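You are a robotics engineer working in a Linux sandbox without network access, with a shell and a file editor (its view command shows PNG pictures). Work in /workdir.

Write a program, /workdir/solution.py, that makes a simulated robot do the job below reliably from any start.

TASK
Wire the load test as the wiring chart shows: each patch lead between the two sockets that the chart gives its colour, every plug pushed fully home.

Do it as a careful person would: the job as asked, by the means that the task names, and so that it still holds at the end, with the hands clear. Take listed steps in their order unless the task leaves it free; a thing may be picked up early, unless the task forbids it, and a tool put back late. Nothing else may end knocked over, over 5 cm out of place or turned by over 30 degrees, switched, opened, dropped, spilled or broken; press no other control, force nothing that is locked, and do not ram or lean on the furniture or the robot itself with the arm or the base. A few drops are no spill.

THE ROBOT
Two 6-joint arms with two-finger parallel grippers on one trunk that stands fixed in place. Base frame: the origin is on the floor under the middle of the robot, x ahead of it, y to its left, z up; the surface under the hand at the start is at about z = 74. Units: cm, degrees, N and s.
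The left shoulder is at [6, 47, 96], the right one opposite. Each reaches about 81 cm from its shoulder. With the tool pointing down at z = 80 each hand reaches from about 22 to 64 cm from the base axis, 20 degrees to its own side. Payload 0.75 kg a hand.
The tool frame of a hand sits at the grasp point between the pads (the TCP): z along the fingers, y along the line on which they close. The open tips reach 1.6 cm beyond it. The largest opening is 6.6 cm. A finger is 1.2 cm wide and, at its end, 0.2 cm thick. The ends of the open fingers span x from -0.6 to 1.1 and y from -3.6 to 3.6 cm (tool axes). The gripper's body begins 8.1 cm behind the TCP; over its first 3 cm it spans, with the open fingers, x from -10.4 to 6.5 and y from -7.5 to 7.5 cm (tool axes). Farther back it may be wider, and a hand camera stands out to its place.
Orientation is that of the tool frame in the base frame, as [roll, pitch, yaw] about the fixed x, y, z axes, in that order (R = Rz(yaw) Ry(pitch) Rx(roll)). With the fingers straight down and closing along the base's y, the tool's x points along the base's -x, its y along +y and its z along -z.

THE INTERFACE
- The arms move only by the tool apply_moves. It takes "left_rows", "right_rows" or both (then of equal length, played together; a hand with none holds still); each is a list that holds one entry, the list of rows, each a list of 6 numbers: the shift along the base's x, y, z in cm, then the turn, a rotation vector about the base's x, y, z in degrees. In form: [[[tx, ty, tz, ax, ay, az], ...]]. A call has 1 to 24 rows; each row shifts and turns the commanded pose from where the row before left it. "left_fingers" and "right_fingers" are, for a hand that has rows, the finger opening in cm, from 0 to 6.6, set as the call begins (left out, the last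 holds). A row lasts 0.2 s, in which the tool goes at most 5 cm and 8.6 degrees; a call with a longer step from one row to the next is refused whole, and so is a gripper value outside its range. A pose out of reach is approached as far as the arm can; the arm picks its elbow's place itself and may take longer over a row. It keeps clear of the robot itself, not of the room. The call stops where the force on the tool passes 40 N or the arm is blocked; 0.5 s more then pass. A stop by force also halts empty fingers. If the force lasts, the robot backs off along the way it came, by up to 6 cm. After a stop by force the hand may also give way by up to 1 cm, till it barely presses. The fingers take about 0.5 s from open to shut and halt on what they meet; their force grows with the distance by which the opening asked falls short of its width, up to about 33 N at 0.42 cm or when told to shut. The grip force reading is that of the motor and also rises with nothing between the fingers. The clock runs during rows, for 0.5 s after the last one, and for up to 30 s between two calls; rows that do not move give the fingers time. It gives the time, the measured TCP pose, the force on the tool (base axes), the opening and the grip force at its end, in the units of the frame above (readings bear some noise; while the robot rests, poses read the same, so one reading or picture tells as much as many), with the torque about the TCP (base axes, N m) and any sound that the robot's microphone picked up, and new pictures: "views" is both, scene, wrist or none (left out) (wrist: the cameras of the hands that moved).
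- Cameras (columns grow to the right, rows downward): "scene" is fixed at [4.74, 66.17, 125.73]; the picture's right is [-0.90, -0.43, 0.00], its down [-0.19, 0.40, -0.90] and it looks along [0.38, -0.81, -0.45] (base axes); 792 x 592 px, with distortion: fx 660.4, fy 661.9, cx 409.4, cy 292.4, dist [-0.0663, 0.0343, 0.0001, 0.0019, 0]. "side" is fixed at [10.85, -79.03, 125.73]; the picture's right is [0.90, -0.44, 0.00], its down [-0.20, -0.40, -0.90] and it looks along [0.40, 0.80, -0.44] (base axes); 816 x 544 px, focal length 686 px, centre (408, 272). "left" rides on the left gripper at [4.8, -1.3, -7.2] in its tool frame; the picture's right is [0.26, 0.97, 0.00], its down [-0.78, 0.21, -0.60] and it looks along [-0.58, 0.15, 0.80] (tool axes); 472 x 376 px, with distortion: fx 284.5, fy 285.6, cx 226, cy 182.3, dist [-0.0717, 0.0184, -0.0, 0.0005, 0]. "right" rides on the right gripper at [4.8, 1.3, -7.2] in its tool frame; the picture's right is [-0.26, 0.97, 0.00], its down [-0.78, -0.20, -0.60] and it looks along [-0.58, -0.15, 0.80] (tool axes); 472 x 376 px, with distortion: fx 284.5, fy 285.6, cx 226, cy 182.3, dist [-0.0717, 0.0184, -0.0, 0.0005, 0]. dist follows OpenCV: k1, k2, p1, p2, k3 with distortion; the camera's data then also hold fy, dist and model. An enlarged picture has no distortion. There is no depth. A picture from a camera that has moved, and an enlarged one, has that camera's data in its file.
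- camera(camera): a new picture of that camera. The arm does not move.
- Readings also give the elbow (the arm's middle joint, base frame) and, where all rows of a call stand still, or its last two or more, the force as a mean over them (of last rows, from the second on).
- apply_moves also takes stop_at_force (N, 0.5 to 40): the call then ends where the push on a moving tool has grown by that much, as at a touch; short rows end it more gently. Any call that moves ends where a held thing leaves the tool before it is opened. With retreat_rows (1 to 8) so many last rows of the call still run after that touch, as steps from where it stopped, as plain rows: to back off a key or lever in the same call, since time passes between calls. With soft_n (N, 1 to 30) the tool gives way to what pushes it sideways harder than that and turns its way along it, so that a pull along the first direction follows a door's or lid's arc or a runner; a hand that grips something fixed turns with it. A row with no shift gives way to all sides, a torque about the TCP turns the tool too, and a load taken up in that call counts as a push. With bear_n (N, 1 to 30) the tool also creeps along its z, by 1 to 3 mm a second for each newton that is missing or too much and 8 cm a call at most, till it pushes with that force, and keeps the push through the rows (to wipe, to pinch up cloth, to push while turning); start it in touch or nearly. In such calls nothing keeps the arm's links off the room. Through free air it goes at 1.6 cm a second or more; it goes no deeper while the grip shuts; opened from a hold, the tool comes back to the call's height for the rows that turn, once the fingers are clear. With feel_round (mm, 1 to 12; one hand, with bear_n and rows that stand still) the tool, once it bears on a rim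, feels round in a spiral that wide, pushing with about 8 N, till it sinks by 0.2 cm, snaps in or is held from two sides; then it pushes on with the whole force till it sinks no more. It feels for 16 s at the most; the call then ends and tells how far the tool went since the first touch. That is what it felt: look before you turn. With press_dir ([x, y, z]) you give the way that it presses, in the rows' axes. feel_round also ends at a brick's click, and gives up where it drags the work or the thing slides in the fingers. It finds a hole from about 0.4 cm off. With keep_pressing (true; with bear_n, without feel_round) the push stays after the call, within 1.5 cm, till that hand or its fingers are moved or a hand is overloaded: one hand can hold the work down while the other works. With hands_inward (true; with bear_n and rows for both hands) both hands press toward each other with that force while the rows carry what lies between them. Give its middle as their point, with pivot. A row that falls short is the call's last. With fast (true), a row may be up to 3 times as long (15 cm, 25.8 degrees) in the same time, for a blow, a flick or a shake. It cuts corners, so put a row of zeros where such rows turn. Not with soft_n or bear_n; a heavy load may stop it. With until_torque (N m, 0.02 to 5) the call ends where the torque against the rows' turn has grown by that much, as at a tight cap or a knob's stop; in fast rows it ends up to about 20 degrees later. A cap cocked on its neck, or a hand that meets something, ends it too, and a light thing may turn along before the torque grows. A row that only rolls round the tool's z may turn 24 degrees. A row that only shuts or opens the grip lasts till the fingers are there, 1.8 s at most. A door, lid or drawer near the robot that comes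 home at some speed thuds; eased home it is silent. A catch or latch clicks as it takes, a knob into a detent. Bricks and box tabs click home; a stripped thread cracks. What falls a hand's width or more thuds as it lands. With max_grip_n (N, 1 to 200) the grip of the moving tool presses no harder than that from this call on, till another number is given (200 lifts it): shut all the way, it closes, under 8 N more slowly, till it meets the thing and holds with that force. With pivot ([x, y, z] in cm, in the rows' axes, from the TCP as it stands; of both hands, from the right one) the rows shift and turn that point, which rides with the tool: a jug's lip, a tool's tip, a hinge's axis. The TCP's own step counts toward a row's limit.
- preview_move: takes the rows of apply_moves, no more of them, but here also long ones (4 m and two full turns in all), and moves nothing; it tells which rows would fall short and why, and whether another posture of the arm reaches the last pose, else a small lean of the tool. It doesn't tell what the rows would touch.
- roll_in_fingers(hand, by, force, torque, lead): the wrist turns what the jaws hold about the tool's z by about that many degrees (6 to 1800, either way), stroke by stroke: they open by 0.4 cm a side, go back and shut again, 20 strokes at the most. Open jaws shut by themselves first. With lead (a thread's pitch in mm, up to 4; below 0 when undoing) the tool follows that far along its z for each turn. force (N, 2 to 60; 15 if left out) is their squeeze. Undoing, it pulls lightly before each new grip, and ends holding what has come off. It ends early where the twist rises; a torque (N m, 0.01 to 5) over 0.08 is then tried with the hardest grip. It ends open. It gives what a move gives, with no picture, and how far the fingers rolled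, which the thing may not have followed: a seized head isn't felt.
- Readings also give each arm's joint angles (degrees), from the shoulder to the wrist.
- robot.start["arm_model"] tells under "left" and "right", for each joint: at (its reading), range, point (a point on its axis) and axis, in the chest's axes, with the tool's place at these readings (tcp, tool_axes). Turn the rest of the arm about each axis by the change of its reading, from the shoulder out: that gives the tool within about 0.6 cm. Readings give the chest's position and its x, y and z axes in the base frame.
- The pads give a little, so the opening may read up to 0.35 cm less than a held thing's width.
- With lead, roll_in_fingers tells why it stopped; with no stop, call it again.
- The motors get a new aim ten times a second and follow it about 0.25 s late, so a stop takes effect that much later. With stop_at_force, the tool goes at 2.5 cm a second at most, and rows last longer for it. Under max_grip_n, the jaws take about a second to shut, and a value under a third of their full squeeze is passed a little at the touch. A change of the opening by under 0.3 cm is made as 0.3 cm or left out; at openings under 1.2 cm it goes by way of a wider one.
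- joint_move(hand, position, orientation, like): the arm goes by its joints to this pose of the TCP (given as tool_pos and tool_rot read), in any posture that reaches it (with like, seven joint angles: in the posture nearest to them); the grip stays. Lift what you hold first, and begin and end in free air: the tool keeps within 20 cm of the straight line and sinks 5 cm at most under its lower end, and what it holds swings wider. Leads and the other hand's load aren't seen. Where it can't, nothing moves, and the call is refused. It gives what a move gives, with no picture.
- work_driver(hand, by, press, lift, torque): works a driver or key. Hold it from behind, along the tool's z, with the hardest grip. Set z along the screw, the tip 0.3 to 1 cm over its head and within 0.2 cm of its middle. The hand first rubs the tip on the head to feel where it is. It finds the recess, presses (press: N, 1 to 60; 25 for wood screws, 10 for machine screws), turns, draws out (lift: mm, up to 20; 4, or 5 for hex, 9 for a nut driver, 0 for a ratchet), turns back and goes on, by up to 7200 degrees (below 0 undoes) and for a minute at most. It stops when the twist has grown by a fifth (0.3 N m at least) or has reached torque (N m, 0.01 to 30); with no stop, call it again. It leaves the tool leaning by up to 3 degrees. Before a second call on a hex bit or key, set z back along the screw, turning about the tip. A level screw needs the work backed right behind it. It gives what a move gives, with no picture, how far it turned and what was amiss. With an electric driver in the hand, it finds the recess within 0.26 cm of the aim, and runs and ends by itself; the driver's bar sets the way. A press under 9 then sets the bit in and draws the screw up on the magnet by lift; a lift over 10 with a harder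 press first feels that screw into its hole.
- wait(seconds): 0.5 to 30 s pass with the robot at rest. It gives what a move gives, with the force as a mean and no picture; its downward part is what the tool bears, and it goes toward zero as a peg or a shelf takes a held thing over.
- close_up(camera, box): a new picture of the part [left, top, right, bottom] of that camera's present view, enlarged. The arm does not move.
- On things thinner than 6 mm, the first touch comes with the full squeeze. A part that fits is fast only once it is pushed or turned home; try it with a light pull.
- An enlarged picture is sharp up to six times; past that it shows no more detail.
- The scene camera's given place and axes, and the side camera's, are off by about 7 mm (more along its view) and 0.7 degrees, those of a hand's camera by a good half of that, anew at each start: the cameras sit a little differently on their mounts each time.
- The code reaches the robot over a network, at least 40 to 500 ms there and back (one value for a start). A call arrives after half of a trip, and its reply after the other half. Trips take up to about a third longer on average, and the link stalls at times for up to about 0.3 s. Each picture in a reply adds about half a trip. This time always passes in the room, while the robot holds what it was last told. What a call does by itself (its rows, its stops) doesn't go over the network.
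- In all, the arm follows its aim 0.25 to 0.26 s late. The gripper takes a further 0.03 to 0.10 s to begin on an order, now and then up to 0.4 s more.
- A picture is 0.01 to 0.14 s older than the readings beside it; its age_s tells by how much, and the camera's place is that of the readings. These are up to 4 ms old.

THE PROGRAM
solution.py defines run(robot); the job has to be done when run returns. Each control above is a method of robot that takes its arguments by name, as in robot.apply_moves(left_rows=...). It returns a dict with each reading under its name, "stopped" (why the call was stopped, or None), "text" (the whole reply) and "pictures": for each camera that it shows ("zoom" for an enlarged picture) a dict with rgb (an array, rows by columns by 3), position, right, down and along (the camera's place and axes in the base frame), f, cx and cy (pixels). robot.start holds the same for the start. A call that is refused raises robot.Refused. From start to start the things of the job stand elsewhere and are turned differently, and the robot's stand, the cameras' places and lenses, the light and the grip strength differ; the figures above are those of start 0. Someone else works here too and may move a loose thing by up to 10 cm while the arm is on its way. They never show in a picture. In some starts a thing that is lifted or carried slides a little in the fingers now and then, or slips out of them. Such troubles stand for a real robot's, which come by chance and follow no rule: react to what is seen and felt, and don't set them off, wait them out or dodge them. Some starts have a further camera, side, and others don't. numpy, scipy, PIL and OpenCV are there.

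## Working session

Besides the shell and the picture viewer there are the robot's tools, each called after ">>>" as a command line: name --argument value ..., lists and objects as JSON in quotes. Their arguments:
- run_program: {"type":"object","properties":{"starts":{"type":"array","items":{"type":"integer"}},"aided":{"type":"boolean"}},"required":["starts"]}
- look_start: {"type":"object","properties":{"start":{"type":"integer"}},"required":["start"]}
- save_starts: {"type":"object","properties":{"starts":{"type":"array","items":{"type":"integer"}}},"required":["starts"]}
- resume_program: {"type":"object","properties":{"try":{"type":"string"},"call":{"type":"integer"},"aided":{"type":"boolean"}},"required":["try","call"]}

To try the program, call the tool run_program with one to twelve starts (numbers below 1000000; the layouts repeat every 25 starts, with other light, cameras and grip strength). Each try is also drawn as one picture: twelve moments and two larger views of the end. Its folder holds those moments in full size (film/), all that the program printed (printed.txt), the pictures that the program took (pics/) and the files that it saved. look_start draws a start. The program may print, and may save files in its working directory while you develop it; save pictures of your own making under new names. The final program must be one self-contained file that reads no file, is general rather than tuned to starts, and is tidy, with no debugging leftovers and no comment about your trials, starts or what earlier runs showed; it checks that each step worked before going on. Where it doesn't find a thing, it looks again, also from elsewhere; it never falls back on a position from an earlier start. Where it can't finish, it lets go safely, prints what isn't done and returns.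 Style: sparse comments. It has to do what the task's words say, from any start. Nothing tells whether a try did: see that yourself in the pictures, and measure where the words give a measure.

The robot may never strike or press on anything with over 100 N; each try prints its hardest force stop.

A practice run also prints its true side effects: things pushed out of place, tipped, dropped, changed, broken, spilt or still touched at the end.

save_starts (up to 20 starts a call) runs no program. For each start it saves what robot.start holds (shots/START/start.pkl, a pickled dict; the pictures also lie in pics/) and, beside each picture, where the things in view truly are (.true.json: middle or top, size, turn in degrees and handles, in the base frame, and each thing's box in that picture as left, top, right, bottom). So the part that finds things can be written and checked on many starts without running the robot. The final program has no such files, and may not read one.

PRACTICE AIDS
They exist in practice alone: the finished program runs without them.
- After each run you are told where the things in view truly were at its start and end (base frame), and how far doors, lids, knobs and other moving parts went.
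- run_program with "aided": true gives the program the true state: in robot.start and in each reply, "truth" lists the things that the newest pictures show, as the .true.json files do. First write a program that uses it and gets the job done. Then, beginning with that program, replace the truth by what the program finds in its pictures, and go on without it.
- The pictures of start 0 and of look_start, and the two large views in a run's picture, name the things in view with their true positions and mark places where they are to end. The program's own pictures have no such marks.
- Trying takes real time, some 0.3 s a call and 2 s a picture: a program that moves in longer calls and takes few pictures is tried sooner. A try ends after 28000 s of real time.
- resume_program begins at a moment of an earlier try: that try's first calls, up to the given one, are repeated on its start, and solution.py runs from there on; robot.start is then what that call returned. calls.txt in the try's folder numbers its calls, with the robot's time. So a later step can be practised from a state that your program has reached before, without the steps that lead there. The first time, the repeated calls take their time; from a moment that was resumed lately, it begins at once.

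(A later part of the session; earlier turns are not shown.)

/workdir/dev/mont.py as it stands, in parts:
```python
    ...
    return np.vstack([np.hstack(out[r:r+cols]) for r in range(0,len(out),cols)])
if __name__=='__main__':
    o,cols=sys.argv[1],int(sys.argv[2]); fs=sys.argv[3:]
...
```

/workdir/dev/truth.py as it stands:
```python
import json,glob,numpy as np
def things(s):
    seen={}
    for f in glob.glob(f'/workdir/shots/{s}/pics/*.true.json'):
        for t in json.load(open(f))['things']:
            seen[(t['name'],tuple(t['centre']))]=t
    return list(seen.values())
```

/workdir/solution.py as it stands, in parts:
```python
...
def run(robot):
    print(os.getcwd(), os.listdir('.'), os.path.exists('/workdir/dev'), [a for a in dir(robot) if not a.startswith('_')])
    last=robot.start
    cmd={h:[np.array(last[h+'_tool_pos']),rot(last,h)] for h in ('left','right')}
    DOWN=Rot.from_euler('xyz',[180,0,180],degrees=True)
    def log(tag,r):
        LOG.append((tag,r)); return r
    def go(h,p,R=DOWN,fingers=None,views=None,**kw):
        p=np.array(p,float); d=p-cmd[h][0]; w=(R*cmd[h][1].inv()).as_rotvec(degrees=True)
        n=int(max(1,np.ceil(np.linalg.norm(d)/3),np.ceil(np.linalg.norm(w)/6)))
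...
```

View /workdir/v/a.png

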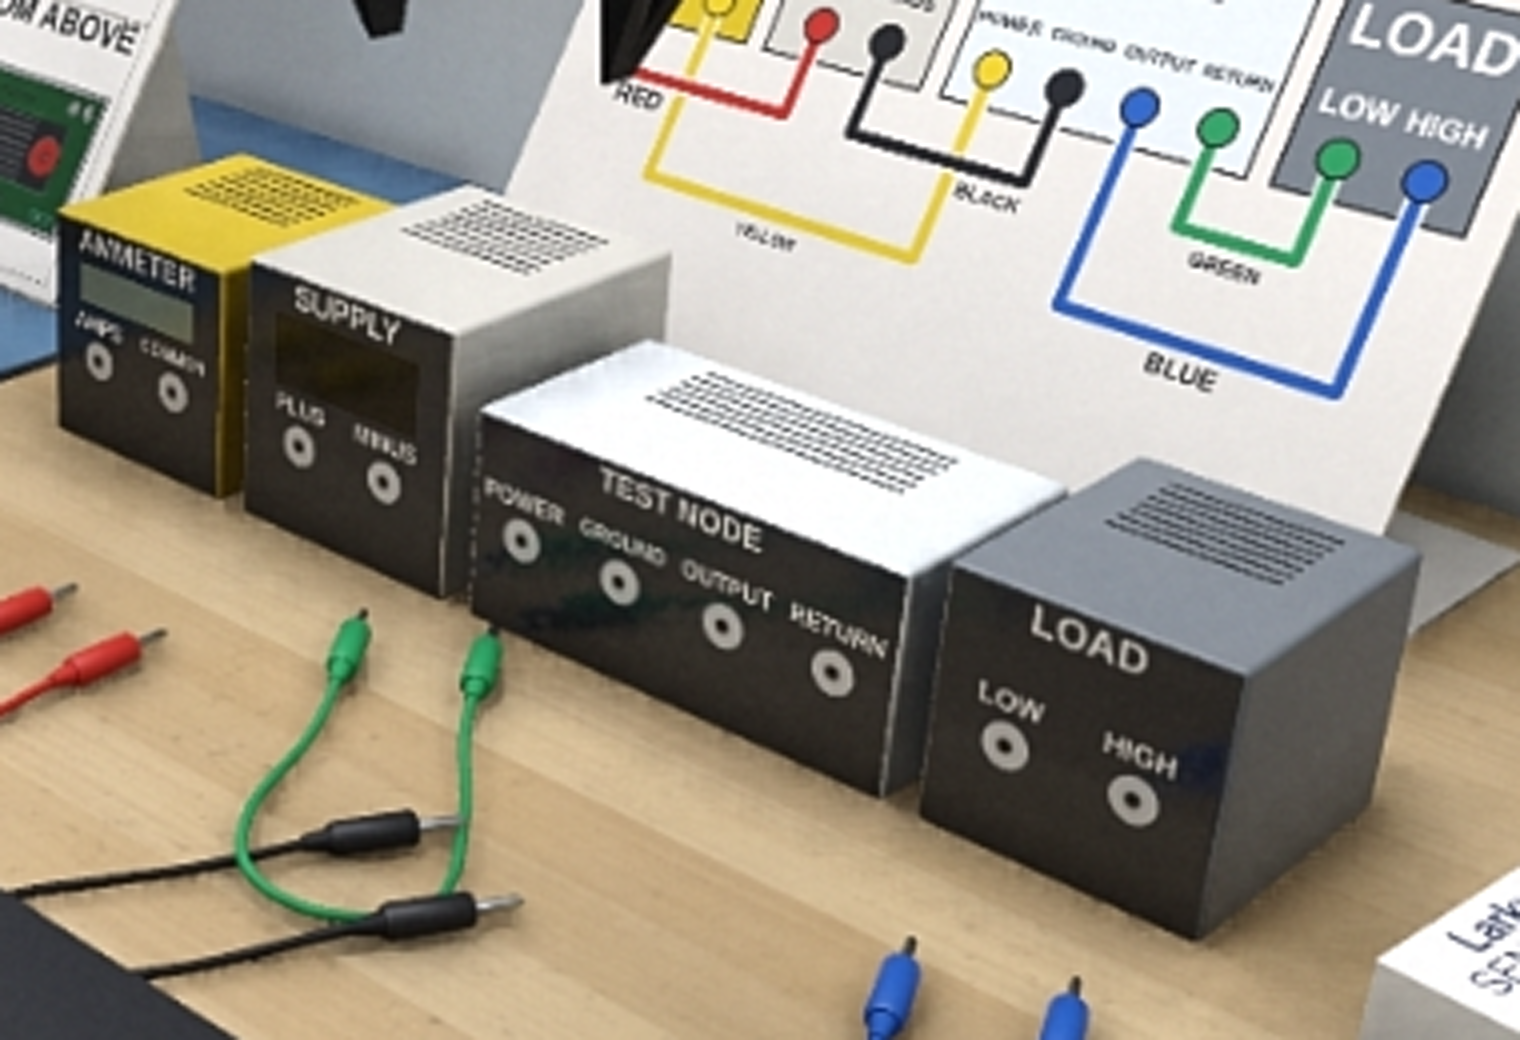

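View /workdir/v/b.png

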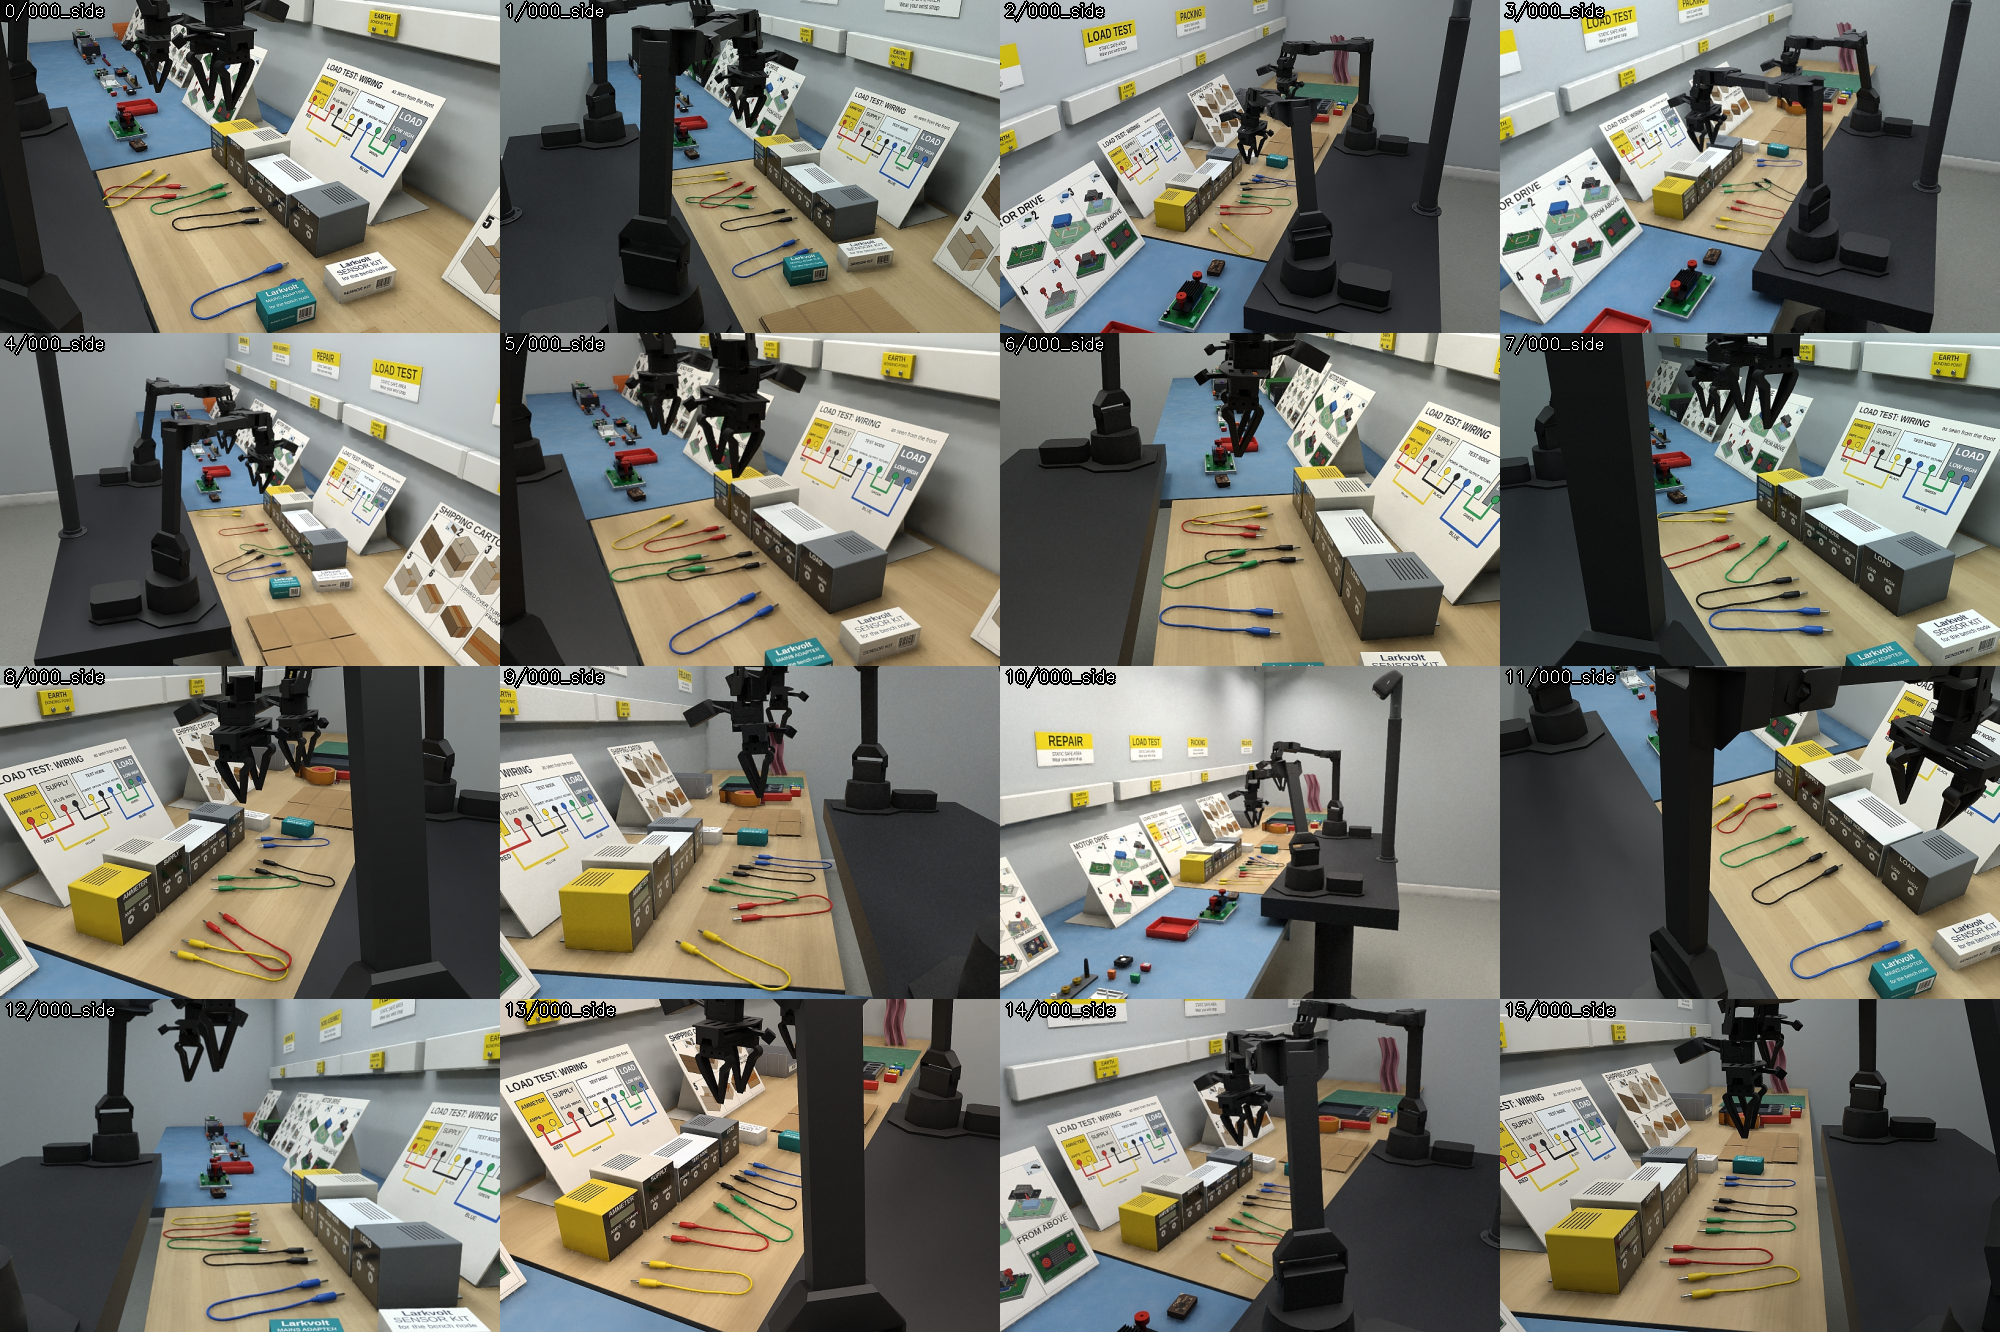

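```bash
cd /workdir; cat > dev/geo.py <<'E'
import numpy as np, cv2, pickle
from scipy.spatial.transform import Rotation as Rot
class Cam:
    def __init__(s,p):
        s.p=np.array(p['position'],float); R=np.array([p['right'],p['down'],p['along']],float).T
        u,_,v=np.linalg.svd(R); s.R=u@v
        s.K=np.array([[p['f'],0,p['cx']],[0,p.get('fy',p['f']),p['cy']],[0,0,1.]]); s.d=np.array(p.get('dist',[0]*5),float); s.rgb=p.get('rgb')
    def proj(s,X,dp=0,dw=None):
        R=s.R if dw is None else Rot.from_rotvec(dw).as_matrix()@s.R
        c=(np.atleast_2d(X)-s.p-dp)@R
        return cv2.projectPoints(c.astype(float),np.zeros(3),np.zeros(3),s.K,s.d)[0][:,0]
    def ray(s,uv):
        n=cv2.undistortPoints(np.array(uv,float).reshape(-1,1,2),s.K,s.d)[:,0]
        return np.c_[n,np.ones(len(n))]@s.R.T
    def hit(s,uv,ax,val):
        r=s.ray(uv); return s.p+r*((val-s.p[ax])/r[:,ax])[:,None]
E
python3 - <<'E'
import sys; sys.path.insert(0,'dev')
from geo import *
np.set_printoptions(precision=2,suppress=True,linewidth=160)
d=pickle.load(open('shots/3/start.pkl','rb')); c=Cam(d['pictures']['scene'])
f=lambda a:(np.array(a)+.5)/4-.5+[380,200]
B=c.hit(f([(60,425),(218,495),(247,508),(445,597),(473,613),(880,797),(921,815),(1197,938),(1372,800)]),2,74); print(B)
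x=B[:8,0].mean()
print(c.hit(f([(98,362),(172,392),(298,445),(383,483),(520,539),(620,583),(724,626),(832,673),(1004,745),(1133,800)]),0,x))
print(c.hit(f([(58,212),(220,272),(252,260),(455,333),(480,410),(910,578),(948,560),(1245,675)]),0,x))
print(c.hit(f([(372,830),(430,915),(350,645),(481,665)]),2,74.6))
from truth import *
print([(t['name'],t['centre'],t['yaw']) for t in things(3) if 'plug' in t['name']])
E
```

```text
[[ 50.78  34.1   74.  ]
 [ 50.85  24.7   74.  ]
 [ 50.85  23.07  74.  ]
 [ 50.84  12.77  74.  ]
 [ 50.64  11.24  74.  ]
 [ 50.58  -6.07  74.  ]
 [ 50.6   -7.58  74.  ]
 [ 50.64 -17.05  74.  ]
 [ 62.1  -17.11  74.  ]]
[[ 50.72  31.65  77.62]
 [ 50.72  27.26  77.66]
 [ 50.72  20.29  77.66]
 [ 50.72  15.92  77.57]
 [ 50.72   9.36  77.63]
 [ 50.72   4.9   77.56]
 [ 50.72   0.55  77.58]
 [ 50.72  -3.71  77.53]
 [ 50.72 -10.    77.54]
 [ 50.72 -14.36  77.52]]
[[ 50.72  34.05  83.46]
 [ 50.72  24.65  83.47]
 [ 50.72  22.94  84.42]
 [ 50.72  12.82  84.45]
 [ 50.72  11.5   81.91]
 [ 50.72  -6.08  81.83]
 [ 50.72  -7.3   82.9 ]
 [ 50.72 -17.02  82.81]]
[[36.38  3.07 74.6 ]
 [34.18 -1.28 74.6 ]
 [44.72 11.83 74.6 ]
 [47.    7.77 74.6 ]]
[('yellow patch plug', [39.4, 33.6, 74.6], -84.0), ('yellow patch plug', [40.0, 28.9, 74.6], -84.0), ('red patch plug', [39.4, 21.6, 74.6], -90.0), ('red patch plug', [39.4, 16.8, 74.6], -90.0), ('green patch plug', [46.3, 11.8, 74.6], -58.0), ('green patch plug', [48.9, 7.8, 74.6], -58.0), ('black patch plug', [38.0, 2.2, 74.6], -117.0), ('black patch plug', [35.8, -2.1, 74.6], -117.0), ('blue patch plug', [42.7, -13.3, 74.6], -68.0), ('blue patch plug', [44.5, -17.7, 74.6], -68.0)]
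```

```bash
cd /workdir; cat > dev/ba.py <<'E'
import sys; sys.path.insert(0,'/workdir/dev')
from geo import *
from truth import *
from scipy.optimize import least_squares
np.set_printoptions(precision=3,suppress=True,linewidth=160)
S0=np.array([[52.3,y-10,77.7] for y in [31.65,27.26,20.29,15.92,9.36,4.9,0.55,-3.71,-10,-14.36]])
def shift(s):
    for t in things(s):
        if t['name'].startswith('mains'): return t['centre'][1]+37.5
        if t['name'].startswith('burnt'): return t['centre'][1]-39
if __name__=='__main__':
  obs=[]
  for s in range(25):
    d=pickle.load(open(f'/workdir/shots/{s}/start.pkl','rb')); sh=np.array([0,shift(s),0])
    for n in ('scene','side'):
        c=Cam(d['pictures'][n])
        if abs(c.p[1])>90 or c.p[0]>20: continue
        # rectify the panel plane at 20 px/cm and match the ring row
        ys=np.arange(28,-31,-.05); zs=np.arange(81.5,74,-.05)
        Y,Z=np.meshgrid(ys,zs); uv=c.proj(np.c_[np.full(Y.size,52.3),Y.ravel(),Z.ravel()]+sh).astype(np.float32)
        g=cv2.remap(c.rgb.min(2).astype(np.float32),uv[:,0].reshape(Y.shape),uv[:,1].reshape(Y.shape),cv2.INTER_CUBIC)
        r=np.hypot(*np.mgrid[-22:23,-22:23])*.05; T=cv2.GaussianBlur(((r<.7)&(r>.22)).astype(np.float32),(0,0),2.5)
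        M=np.pad(cv2.matchTemplate(g,T,cv2.TM_CCOEFF_NORMED),22)
        for k in range(10):
            j=int((28-S0[k,1])/.05); w=M[:,max(j-42,0):j+42]; a,b=np.unravel_index(w.argmax(),w.shape); b+=max(j-42,0)
            if M[a,b]>.8:
                q=lambda m,z,p:(m-p)/(2*(m-2*z+p))
                obs.append((s,n,c,k,sh,c.proj(np.array([52.3,ys[b]-.05*q(*M[a,b-1:b+2]),zs[a]-.05*q(*M[a-1:a+2,b])])+sh)[0]))
  views=sorted(set((o[0],o[1]) for o in obs)); views=[v for v in views if sum((o[0],o[1])==v for o in obs)>=7]
  obs=[o for o in obs if (o[0],o[1]) in views]; print(len(views),len(obs))
  def res(p):
    P=p[:30].reshape(10,3); E=p[30:].reshape(-1,6); out=[]
    for s,n,c,k,sh,uv in obs:
        e=E[views.index((s,n))]; out.append((c.proj(P[k]+sh,e[:3],e[3:])[0]-uv)/.2)
    return np.r_[np.ravel(out),(E[:,:3]/.5).ravel(),(E[:,3:]/.008).ravel()]
  r=least_squares(res,np.r_[S0.ravel(),np.zeros(6*len(views))],loss='soft_l1',max_nfev=40,x_scale='jac')
  P=r.x[:30].reshape(10,3); print(P,np.diff(P[:,1]),np.median(abs(r.fun[:2*len(obs)]))*.2)
  print(r.x[30:].reshape(-1,6).std(0))
E
time python3 dev/ba.py
```

```text
22 205
[[ 52.151  21.754  77.848]
 [ 52.156  17.387  77.844]
 [ 52.19   10.325  77.791]
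 [ 52.212   5.95   77.767]
 [ 52.246  -0.705  77.721]
 [ 52.274  -5.086  77.685]
 [ 52.299  -9.458  77.648]
 [ 52.331 -13.834  77.598]
 [ 52.37  -20.224  77.547]
 [ 52.421 -24.593  77.477]] [-4.367 -7.062 -4.375 -6.655 -4.381 -4.372 -4.376 -6.39  -4.369] 0.11174697563410518
[0.28  0.827 0.398 0.005 0.002 0.005]
real	3m13.242s
user	3m17.384s
sys	0m2.468s
```

```bash
cd /workdir; cat > dev/lib.py <<'E'
import numpy as np, pickle, time, atexit
from scipy.spatial.transform import Rotation as Rot
np.set_printoptions(precision=2,suppress=True,linewidth=170)
DOWN=Rot.from_euler('xyz',[180,0,180],degrees=True)
def att(yaw=0,pitch=25,roll=0):
    return Rot.from_euler('z',yaw,degrees=True)*Rot.from_euler('x',roll,degrees=True)*Rot.from_euler('y',-pitch,degrees=True)*DOWN
class Bot:
    def __init__(s,robot):
        s.r=robot; s.last=robot.start; s.log=[('start',robot.start)]; s.n=0
    def pos(s,h): return np.array(s.last[h+'_tool_pos'])
    def rot(s,h): return Rot.from_euler('xyz',s.last[h+'_tool_rot'],degrees=True)
    def call(s,name,tag='',**k):
        t=time.time(); r=getattr(s.r,name)(**k); s.n+=1
        if 'left_tool_pos' in r: s.last=r
        s.log.append((tag or name,r))
        h='left' if 'left_rows' in k else 'right' if 'right_rows' in k else None
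        if h:
            ex={a:b for a,b in r.items() if not a.startswith(('left_','right_','chest','left j','right j')) and a not in('text','pictures','truth','time','stopped')}
            print(s.n,tag,h,s.pos(h),r[h+'_tool_rot'],'F',r.get(h+'_mean force',r[h+'_ft_force']),'w',r[h+'_width'],r[h+'_grasp_force'],r['stopped'],'t',r['time'],'real',round(time.time()-t,1),ex or '')
        else: print(s.n,tag,name,'real',round(time.time()-t,1))
        return r
    def rows(s,h,rows,fingers=None,tag='',**kw):
        a={h+'_rows':[[[float(x) for x in r] for r in rows]]}
        if fingers is not None: a[h+'_fingers']=fingers
        return s.call('apply_moves',tag,**a,**kw)
    def by(s,h,d,w=(0,0,0),step=3,rest=1,**kw):
        n=int(min(23,max(1,np.ceil(np.linalg.norm(d)/step),np.ceil(np.linalg.norm(w)/6))))
        return s.rows(h,[np.r_[d,w]/n]*n+[[0]*6]*rest,**kw)
    def go(s,h,p,R=None,**kw):
        w=np.zeros(3) if R is None else (R*s.rot(h).inv()).as_rotvec(degrees=True)
        return s.by(h,np.array(p,float)-s.pos(h),w,**kw)
    def zoom(s,cam,box,tag='zoom'): return s.call('close_up',tag,camera=cam,box=[float(b) for b in box])
    def truth(s,name):
        return [t for t in s.last.get('truth',[]) if name in t['name']]
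    def save(s): pickle.dump(s.log,open('log.pkl','wb'))
E
cat > solution.py <<'E'
import sys; sys.path.insert(0,'/workdir/dev')
from lib import *
from geo import Cam
def run(robot):
    b=Bot(robot); h='left'
    print(str(robot.start['truth'])[:600])
    side=Cam(robot.start['pictures']['side'])
    def sz(P,w=68):
        u,v=side.proj(np.array(P,float))[0]; b.zoom('side',[u-w,v-w*2/3,u+w,v+w*2/3])
    try:
        b.go('right',[30,-45,105])
        P=np.array([35.3,16.7,74.6]); yaw=30; ax=np.array([np.cos(np.radians(yaw)),np.sin(np.radians(yaw)),0])
        G=P-.8*ax; R=att(yaw,25)
        b.go(h,G+[0,0,7],R,fingers=3.5,views='wrist')
        b.go(h,G+[0,0,3.5],R,views='wrist'); sz(G)
        b.go(h,G+[0,0,2.0],R,views='wrist'); sz(G)
        for i in range(5):
            b.by(h,[0,0,-.4],rest=3)
        sz(G)
        b.by(h,[0,0,0],fingers=0,rest=5,views='wrist'); sz(G)
        b.by(h,[0,0,4],views='wrist'); sz(G+[0,0,4])
        b.zoom(h,[170,110,300,240])
        S=np.array([52.3,17.4,77.7]); R=att(0,25)
        b.go(h,S-[7,0,0],R,views='wrist')
        b.go(h,S-[5,0,0],R,views='wrist'); sz(S-[3,0,0])
        b.zoom(h,[170,110,300,240])
    finally: b.save()
E
```

```text
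(no output)
```

>>> run_program --starts '[0]' --aided true

```text
start 0: the program ran to its end; ended at 22 s after 21 calls; force stops 1, the hardest at 40 N; side effects: none; picture: runs/005_start0/film.png
truly, at the start (base frame, cm): yellow patch lead middle [24.7, 12.9, 74.5]; yellow patch plug middle [32.5, 20.7, 74.6], turned -57.0 degrees; yellow patch plug middle [35.3, 16.7, 74.6], turned -60.0 degrees; red patch lead middle [26.1, 13.2, 74.2]; red patch plug middle [36.9, 10.1, 74.6], turned -119.0 degrees; red patch plug middle [34.5, 6.0, 74.6], turned -116.0 degrees; green patch lead middle [35.1, 3.1, 74.3]; green patch plug middle [46.5, 5.6, 74.6], turned -84.0 degrees; green patch plug middle [45.4, 1.4, 74.6], turned -88.0 degrees; black patch lead middle [37.3, -6.7, 74.3]; black patch plug middle [48.5, -7.6, 74.6], turned -105.0 degrees; black patch plug middle [47.1, -12.2, 74.6], turned -108.0 degrees; blue patch lead middle [32.9, -30.1, 74.3]; blue patch plug middle [43.7, -27.4, 74.6], turned -89.0 degrees; blue patch plug middle [43.9, -32.2, 74.6], turned -89.0 degrees; mains adapter box middle [39.1, -37.5, 76.0], turned -6.0 degrees
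truly, at the end (base frame, cm): yellow patch lead middle [24.6, 12.8, 74.5]; yellow patch plug middle [32.5, 20.7, 74.6], turned -57.0 degrees; yellow patch plug middle [35.3, 16.4, 74.6], turned -59.0 degrees; red patch lead middle [26.1, 13.2, 74.3]; red patch plug middle [36.9, 10.1, 74.6], turned -119.0 degrees; red patch plug middle [34.5, 6.0, 74.6], turned -116.0 degrees; green patch lead middle [35.1, 3.1, 74.3]; green patch plug middle [46.5, 5.6, 74.6], turned -84.0 degrees; green patch plug middle [45.4, 1.4, 74.6], turned -88.0 degrees; black patch lead middle [37.3, -6.7, 74.3]; black patch plug middle [48.5, -7.6, 74.6], turned -105.0 degrees; black patch plug middle [47.1, -12.2, 74.6], turned -108.0 degrees; blue patch lead middle [32.9, -30.1, 74.3]; blue patch plug middle [43.7, -27.4, 74.6], turned -89.0 degrees; blue patch plug middle [43.9, -32.2, 74.6], turned -89.0 degrees; burnt power module middle [34.1, 39.0, 74.9], turned -84.0 degrees
op_z': 74.7}, {'name': 'yellow patch plug', 'centre': [32.5, 20.7, 74.6], 'size': [1.2, 1.2, 4.6], 'yaw': -57.0, 'tilt': 89, 'foot_top_z': [73.9, 75.3]}, {'name': 'yellow patch plug', 'centre': [35.3, 16.7, 74.6], 'size': [1.2, 1.2, 4.6], 'yaw': -60.0, 'tilt': 88, 'foot_top_z': [73.9, 75.3]}, {'name': 'red patch lead', 'centre': [26.1, 13.2, 74.2], 'corners': [[20.3, 14.3, 74.2], [31.7, 7.3, 74.6], [34.2, 11.6, 74.6], [21.8, 17.7, 74.2]], 't
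1  right [ 30.44 -44.82 105.33] [-180.0, -1.1, -179.9] F [4.5, 1.6, 3.0] w 6.6 0.1 None t 2.4 real 2.5 
2  left [34.86 16.73 82.3 ] [-179.5, 25.4, -150.1] F [-0.1, 0.1, 2.5] w 3.5 0.1 None t 4.8 real 3.4 
3  left [34.15 16.6  77.9 ] [179.2, 25.3, -150.3] F [-1.5, 3.7, 2.4] w 3.5 0.0 None t 6.1 real 2.2 
4 zoom close_up real 2.8
5  left [34.33 16.09 76.56] [-180.0, 24.9, -150.1] F [-1.9, 4.8, 2.3] w 3.5 0.0 None t 7.4 real 1.8 
6 zoom close_up real 1.1
7  left [34.33 16.1  76.17] [-180.0, 24.9, -150.0] F [-2.56, 4.12, 2.64] w 3.5 0.1 None t 9.0 real 1.0 
8  left [34.37 16.08 75.96] [-179.8, 25.0, -149.8] F [-4.13, 5.13, 7.15] w 3.44 0.1 None t 10.4 real 1.3 
9  left [34.38 16.04 75.95] [-179.7, 25.2, -149.7] F [-6.73, 6.69, 15.12] w 3.38 0.0 None t 11.9 real 1.4 
10  left [34.4  16.   75.93] [-179.7, 25.4, -149.9] F [-9.65, 9.53, 22.57] w 3.31 0.1 None t 13.4 real 2.3 
11  left [34.42 15.97 75.92] [-179.6, 25.5, -149.9] F [-13.4, 13.45, 29.85] w 3.25 0.1 None t 14.8 real 1.5 
12 zoom close_up real 1.4
13  left [34.59 15.6  75.95] [-179.0, 25.5, -150.0] F [-11.71, 11.6, 28.14] w 1.06 32.8 stopped in row 1 (left hand): the force on the tool passed its limit at 40 N (the readings are from after the stop); the commanded pose is now the measured one t 15.9 real 2.3 {'stops so far': '1, the hardest at 40 N', 'stopped in row 1 (left hand)': 'the force on the tool passed its limit at 40 N (the readings are from after the stop); the commanded pose is now the measured one'}
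14 zoom close_up real 1.5
15  left [34.46 15.86 79.05] [179.9, 25.5, -150.4] F [-0.6, -0.9, -4.1] w 1.1 0.1 None t 17.8 real 4.2 {'stops so far': '1, the hardest at 40 N'}
16 zoom close_up real 1.7
17 zoom close_up real 0.8
18  left [45.4  16.97 78.62] [-178.6, 24.4, -179.2] F [-3.4, 2.4, 1.7] w 1.1 0.1 None t 20.3 real 3.4 {'stops so far': '1, the hardest at 40 N'}
19  left [47.16 17.33 77.72] [-179.8, 24.7, -179.8] F [-5.8, 3.7, 2.4] w 1.1 0.1 None t 21.3 real 1.8 {'stops so far': '1, the hardest at 40 N'}
20 zoom close_up real 1.2
21 zoom close_up real 0.7
```

```bash
cd /workdir; R=runs/005_start0/pics; python3 dev/mont.py v/a.png 4 500x400 $(ls $R/*.png | grep -v 000_)
```

```text
(no output)
```

View /workdir/v/a.png

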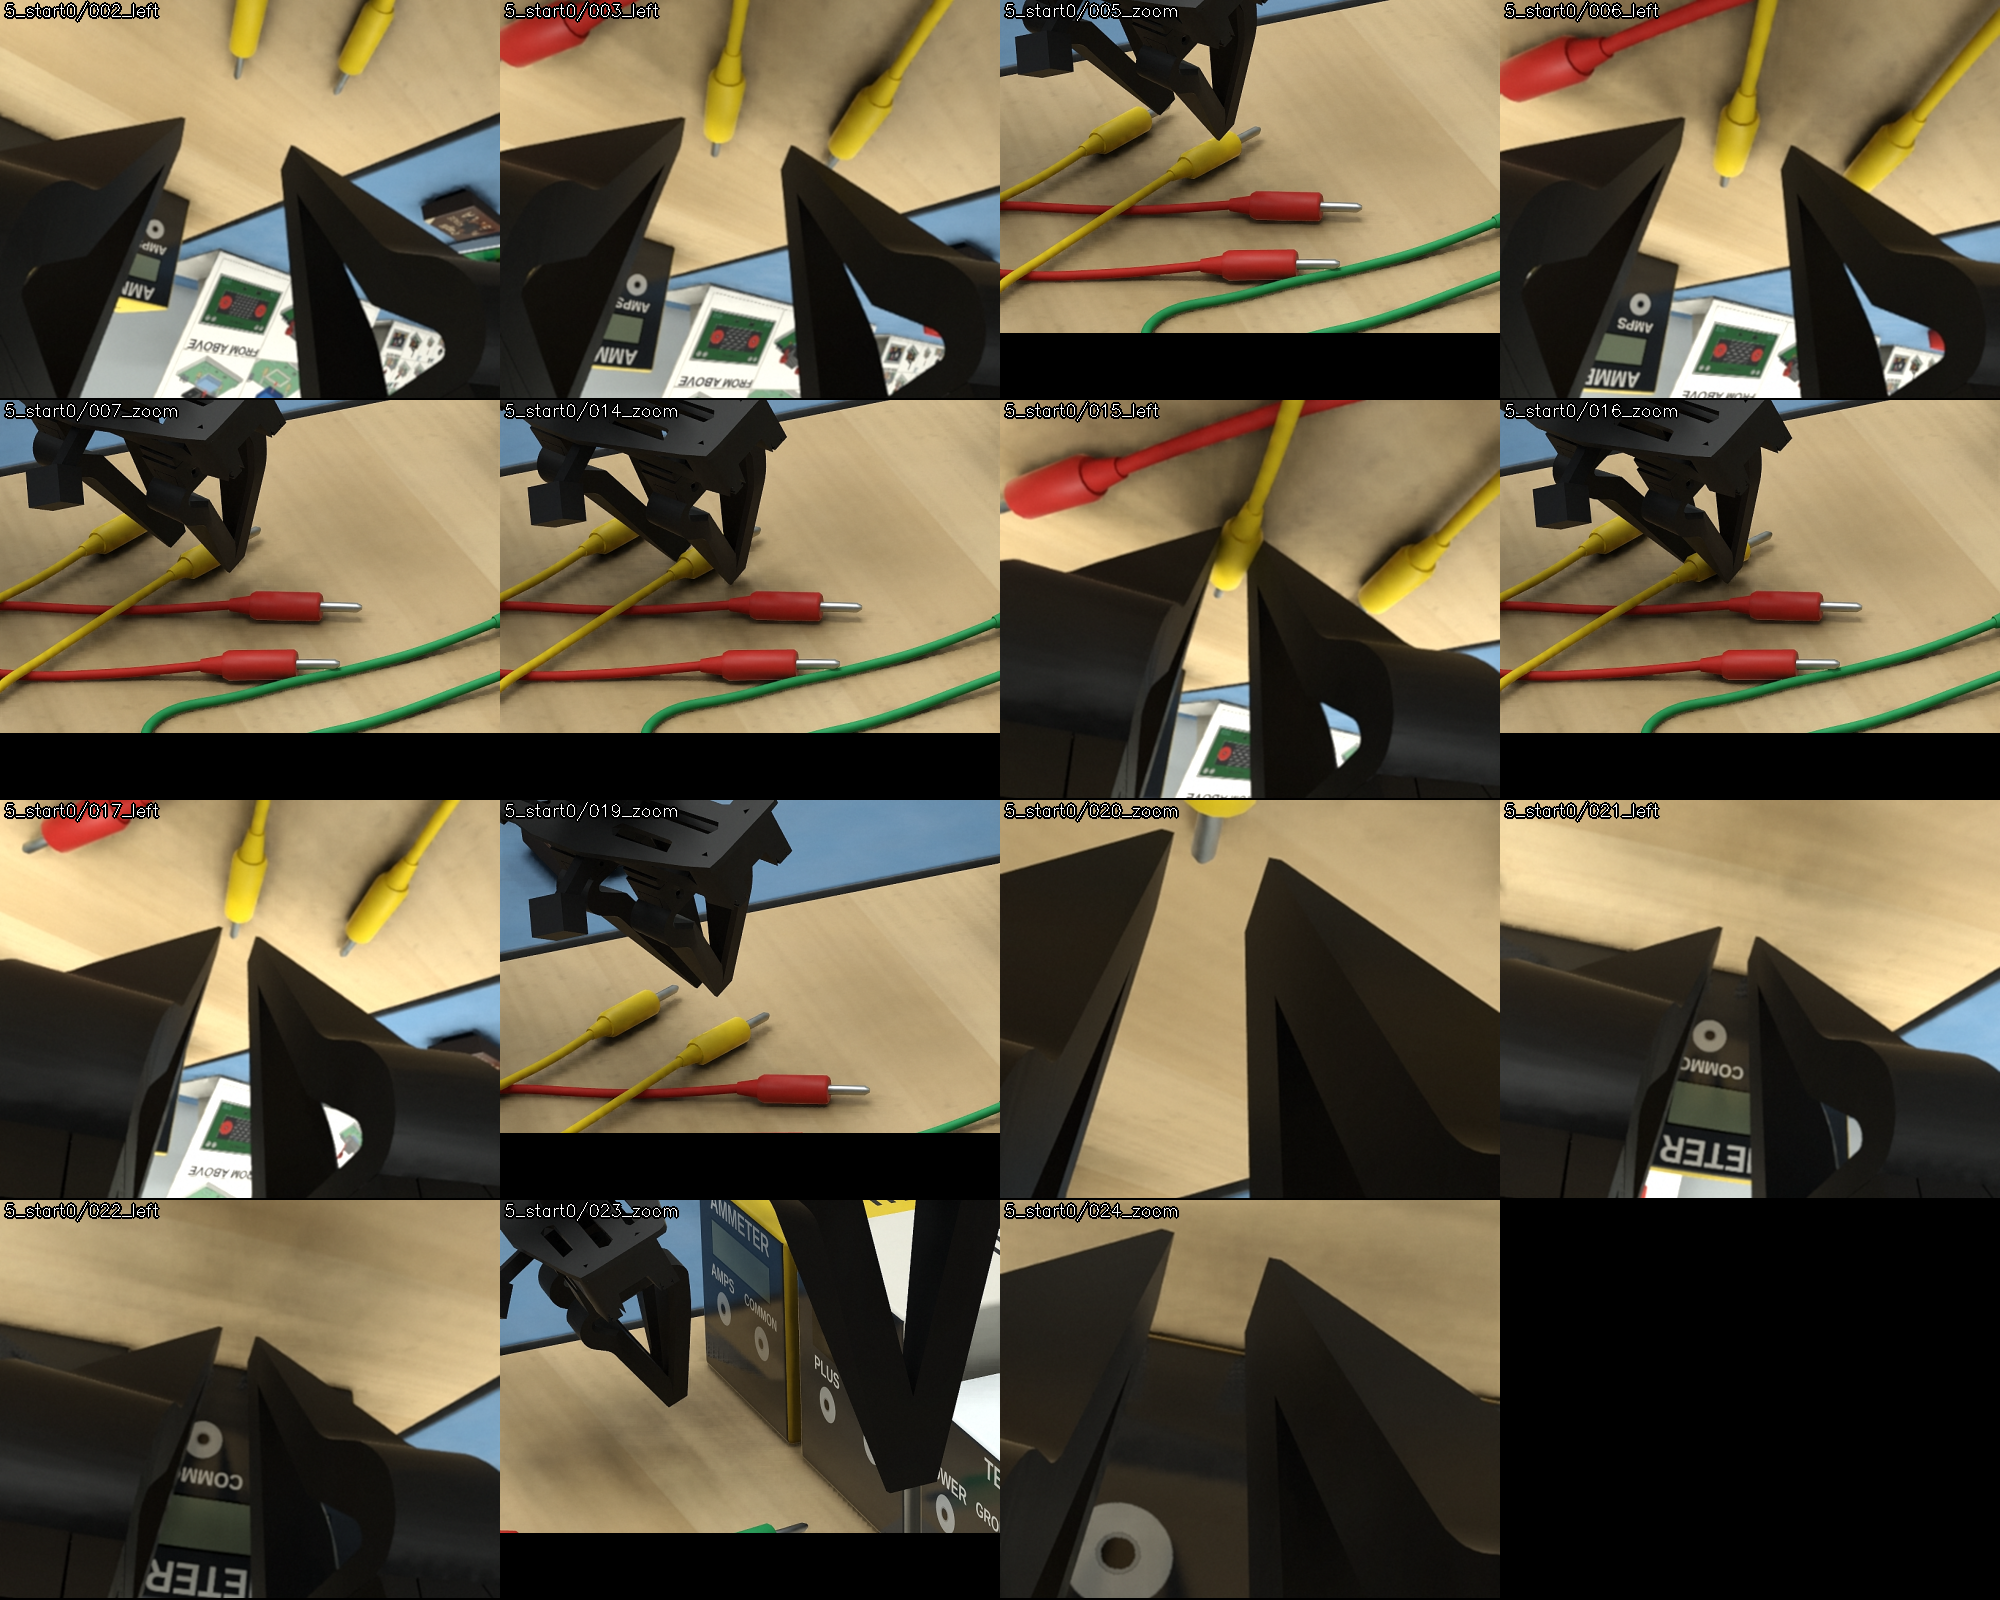

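```bash
cd /workdir; cat > solution.py <<'E'
import sys; sys.path.insert(0,'/workdir/dev')
from lib import *
from geo import Cam
def run(robot):
    b=Bot(robot); h='left'
    side=Cam(robot.start['pictures']['side'])
    def sz(P,w=68):
        u,v=side.proj(np.array(P,float))[0]; b.zoom('side',[u-w,v-w*2/3,u+w,v+w*2/3])
    def tr():
        print('    ',[(t['centre'],t['yaw'],t['tilt']) for t in b.truth('yellow patch plug')])
    try:
        b.go('right',[25,-55,110])
        P=np.array([35.3,16.7,74.6]); yaw=30; ax=np.array([np.cos(np.radians(yaw)),np.sin(np.radians(yaw)),0])
        G=P-.8*ax; R=att(yaw,25)
        b.go(h,G+[0,0,7],R,fingers=3.0)
        b.go(h,G+[0,0,3.0],R)
        b.go(h,G+[0,0,2.5],R,views='wrist'); tr()
        b.by(h,[0,0,-2],step=.15,rest=0,stop_at_force=4)
        b.by(h,[0,0,0],rest=3)
        b.by(h,[0,0,.15],rest=3)
        b.by(h,[0,0,0],fingers=0,rest=5,views='wrist'); tr()
        b.zoom(h,[170,100,300,204])
        b.by(h,[0,0,4],views='wrist'); tr(); sz(G+[0,0,4])
        b.zoom(h,[170,100,300,204])
        S=np.array([52.3,17.4,77.7]); R=att(0,25)
        b.go(h,S-[7,0,-1.3],R,views='wrist'); tr()
        b.go(h,S-[5,0,-1.3],R,views='wrist'); tr(); sz(S-[3,0,0])
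        b.zoom(h,[160,130,270,218])
        b.go(h,S-[4,0,-1.3],R,views='wrist'); tr()
        b.zoom(h,[160,130,270,218]); sz(S-[3,0,0])
    finally: b.save()
E
```

```text
(no output)
```

>>> run_program --starts '[0]' --aided true

```text
start 0: the program ran to its end; ended at 22 s after 19 calls; force stops 0; side effects: rg yellow lead b is still touched; picture: runs/006_start0/film.png
truly, at the start (base frame, cm): yellow patch lead middle [24.7, 12.9, 74.5]; yellow patch plug middle [32.5, 20.7, 74.6], turned -57.0 degrees; yellow patch plug middle [35.3, 16.7, 74.6], turned -60.0 degrees; red patch lead middle [26.1, 13.2, 74.2]; red patch plug middle [36.9, 10.1, 74.6], turned -119.0 degrees; red patch plug middle [34.5, 6.0, 74.6], turned -116.0 degrees; green patch lead middle [35.1, 3.1, 74.3]; green patch plug middle [46.5, 5.6, 74.6], turned -84.0 degrees; green patch plug middle [45.4, 1.4, 74.6], turned -88.0 degrees; black patch lead middle [37.3, -6.7, 74.3]; black patch plug middle [48.5, -7.6, 74.6], turned -105.0 degrees; black patch plug middle [47.1, -12.2, 74.6], turned -108.0 degrees; blue patch lead middle [32.9, -30.1, 74.3]; blue patch plug middle [43.7, -27.4, 74.6], turned -89.0 degrees; blue patch plug middle [43.9, -32.2, 74.6], turned -89.0 degrees; mains adapter box middle [39.1, -37.5, 76.0], turned -6.0 degrees
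truly, at the end (base frame, cm): yellow patch lead middle [35.6, 15.6, 75.6]; yellow patch plug middle [33.5, 27.7, 74.6], turned -13.0 degrees; yellow patch plug middle [49.3, 17.2, 77.8], turned -94.0 degrees; red patch lead middle [26.1, 13.2, 74.3]; red patch plug middle [36.9, 10.1, 74.6], turned -119.0 degrees; red patch plug middle [34.5, 6.0, 74.6], turned -116.0 degrees; green patch lead middle [35.1, 3.1, 74.3]; green patch plug middle [46.5, 5.6, 74.6], turned -84.0 degrees; green patch plug middle [45.4, 1.4, 74.6], turned -88.0 degrees; black patch lead middle [37.3, -6.7, 74.3]; black patch plug middle [48.5, -7.6, 74.6], turned -105.0 degrees; black patch plug middle [47.1, -12.2, 74.6], turned -108.0 degrees; blue patch lead middle [32.9, -30.1, 74.3]; blue patch plug middle [43.7, -27.4, 74.6], turned -89.0 degrees; blue patch plug middle [43.9, -32.2, 74.6], turned -89.0 degrees; burnt power module middle [34.1, 39.0, 74.9], turned -84.0 degrees
truly, parts that move: shipping carton left bottom flap turns from 90 (shut) to 0 (open) degrees: 0 at the start, 0 to 0 on the way, 0 at the end
1  right [ 25.01 -54.96 110.24] [179.6, -0.9, -179.9] F [2.1, 0.3, 0.6] w 6.6 0.1 None t 3.2 real 2.9 
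2  left [34.84 16.76 82.31] [-179.6, 25.5, -150.1] F [-0.1, 0.1, 2.4] w 3.0 0.1 None t 5.6 real 2.2 
3  left [34.27 16.43 77.39] [179.8, 25.2, -150.0] F [-1.7, 2.1, 2.5] w 3.0 0.1 None t 6.9 real 2.3 
4  left [34.31 16.26 77.03] [179.7, 25.0, -150.2] F [-3.2, 4.8, 1.5] w 3.0 0.1 None t 7.9 real 2.0 
     [([32.5, 20.7, 74.6], -57.0, 89), ([35.3, 16.7, 74.6], -60.0, 88)]
5  left [34.27 16.23 75.96] [179.5, 24.9, -150.6] F [-1.4, 2.4, 2.0] w 2.98 0.0 stopped in row 10 (left hand): the force on the tool changed by as much as was asked; the commanded pose now lies on the row's line, as far along as the tool got t 10.7 real 2.5 {'stopped in row 10 (left hand)': "the force on the tool changed by as much as was asked; the commanded pose now lies on the row's line, as far along as the tool got"}
6  left [34.28 16.23 75.97] [179.5, 25.0, -150.6] F [-1.32, 1.79, 1.34] w 2.99 0.0 None t 12.1 real 2.3 
7  left [34.25 16.28 75.98] [179.4, 25.0, -150.5] F [-1.74, 2.83, -0.32] w 3.0 0.1 None t 13.5 real 1.2 
8  left [34.25 16.22 75.97] [179.5, 24.8, -150.4] F [-0.83, 0.89, -0.21] w 1.06 32.9 None t 15.5 real 3.5 
     [([32.5, 20.8, 74.6], -57.0, 89), ([35.2, 16.8, 74.6], -64.0, 88)]
9 zoom close_up real 1.0
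10  left [34.18 16.42 79.18] [178.5, 24.9, -150.6] F [-0.1, 0.9, -4.2] w 1.04 33.2 None t 17.0 real 4.0 
     [([32.4, 20.9, 74.6], -57.0, 88), ([35.1, 17.0, 77.8], -64.0, 89)]
11 zoom close_up real 1.9
12 zoom close_up real 0.8
13  left [45.01 16.92 79.74] [-178.5, 24.3, -179.7] F [-4.5, 3.0, 2.0] w 1.04 33.4 None t 19.4 real 5.8 
     [([33.4, 27.2, 74.6], -22.0, 90), ([46.1, 16.7, 78.5], -94.0, 89)]
14  left [47.46 17.29 78.9 ] [-179.9, 24.7, -179.8] F [-5.5, 3.6, 1.8] w 1.04 33.4 None t 20.4 real 3.2 
     [([33.5, 27.6, 74.6], -14.0, 90), ([48.6, 17.1, 77.7], -93.0, 89)]
15 zoom close_up real 1.5
16 zoom close_up real 0.9
17  left [48.12 17.38 79.01] [179.8, 24.9, 179.4] F [-6.6, 2.9, 1.2] w 1.04 32.7 None t 21.9 real 3.3 
     [([33.5, 27.7, 74.6], -13.0, 90), ([49.3, 17.2, 77.8], -94.0, 89)]
18 zoom close_up real 0.8
19 zoom close_up real 1.1
```

```bash
cd /workdir; R=runs/006_start0/pics; python3 dev/mont.py v/a.png 4 500x400 $(ls $R/*.png | grep -v 000_)
```

```text
(no output)
```

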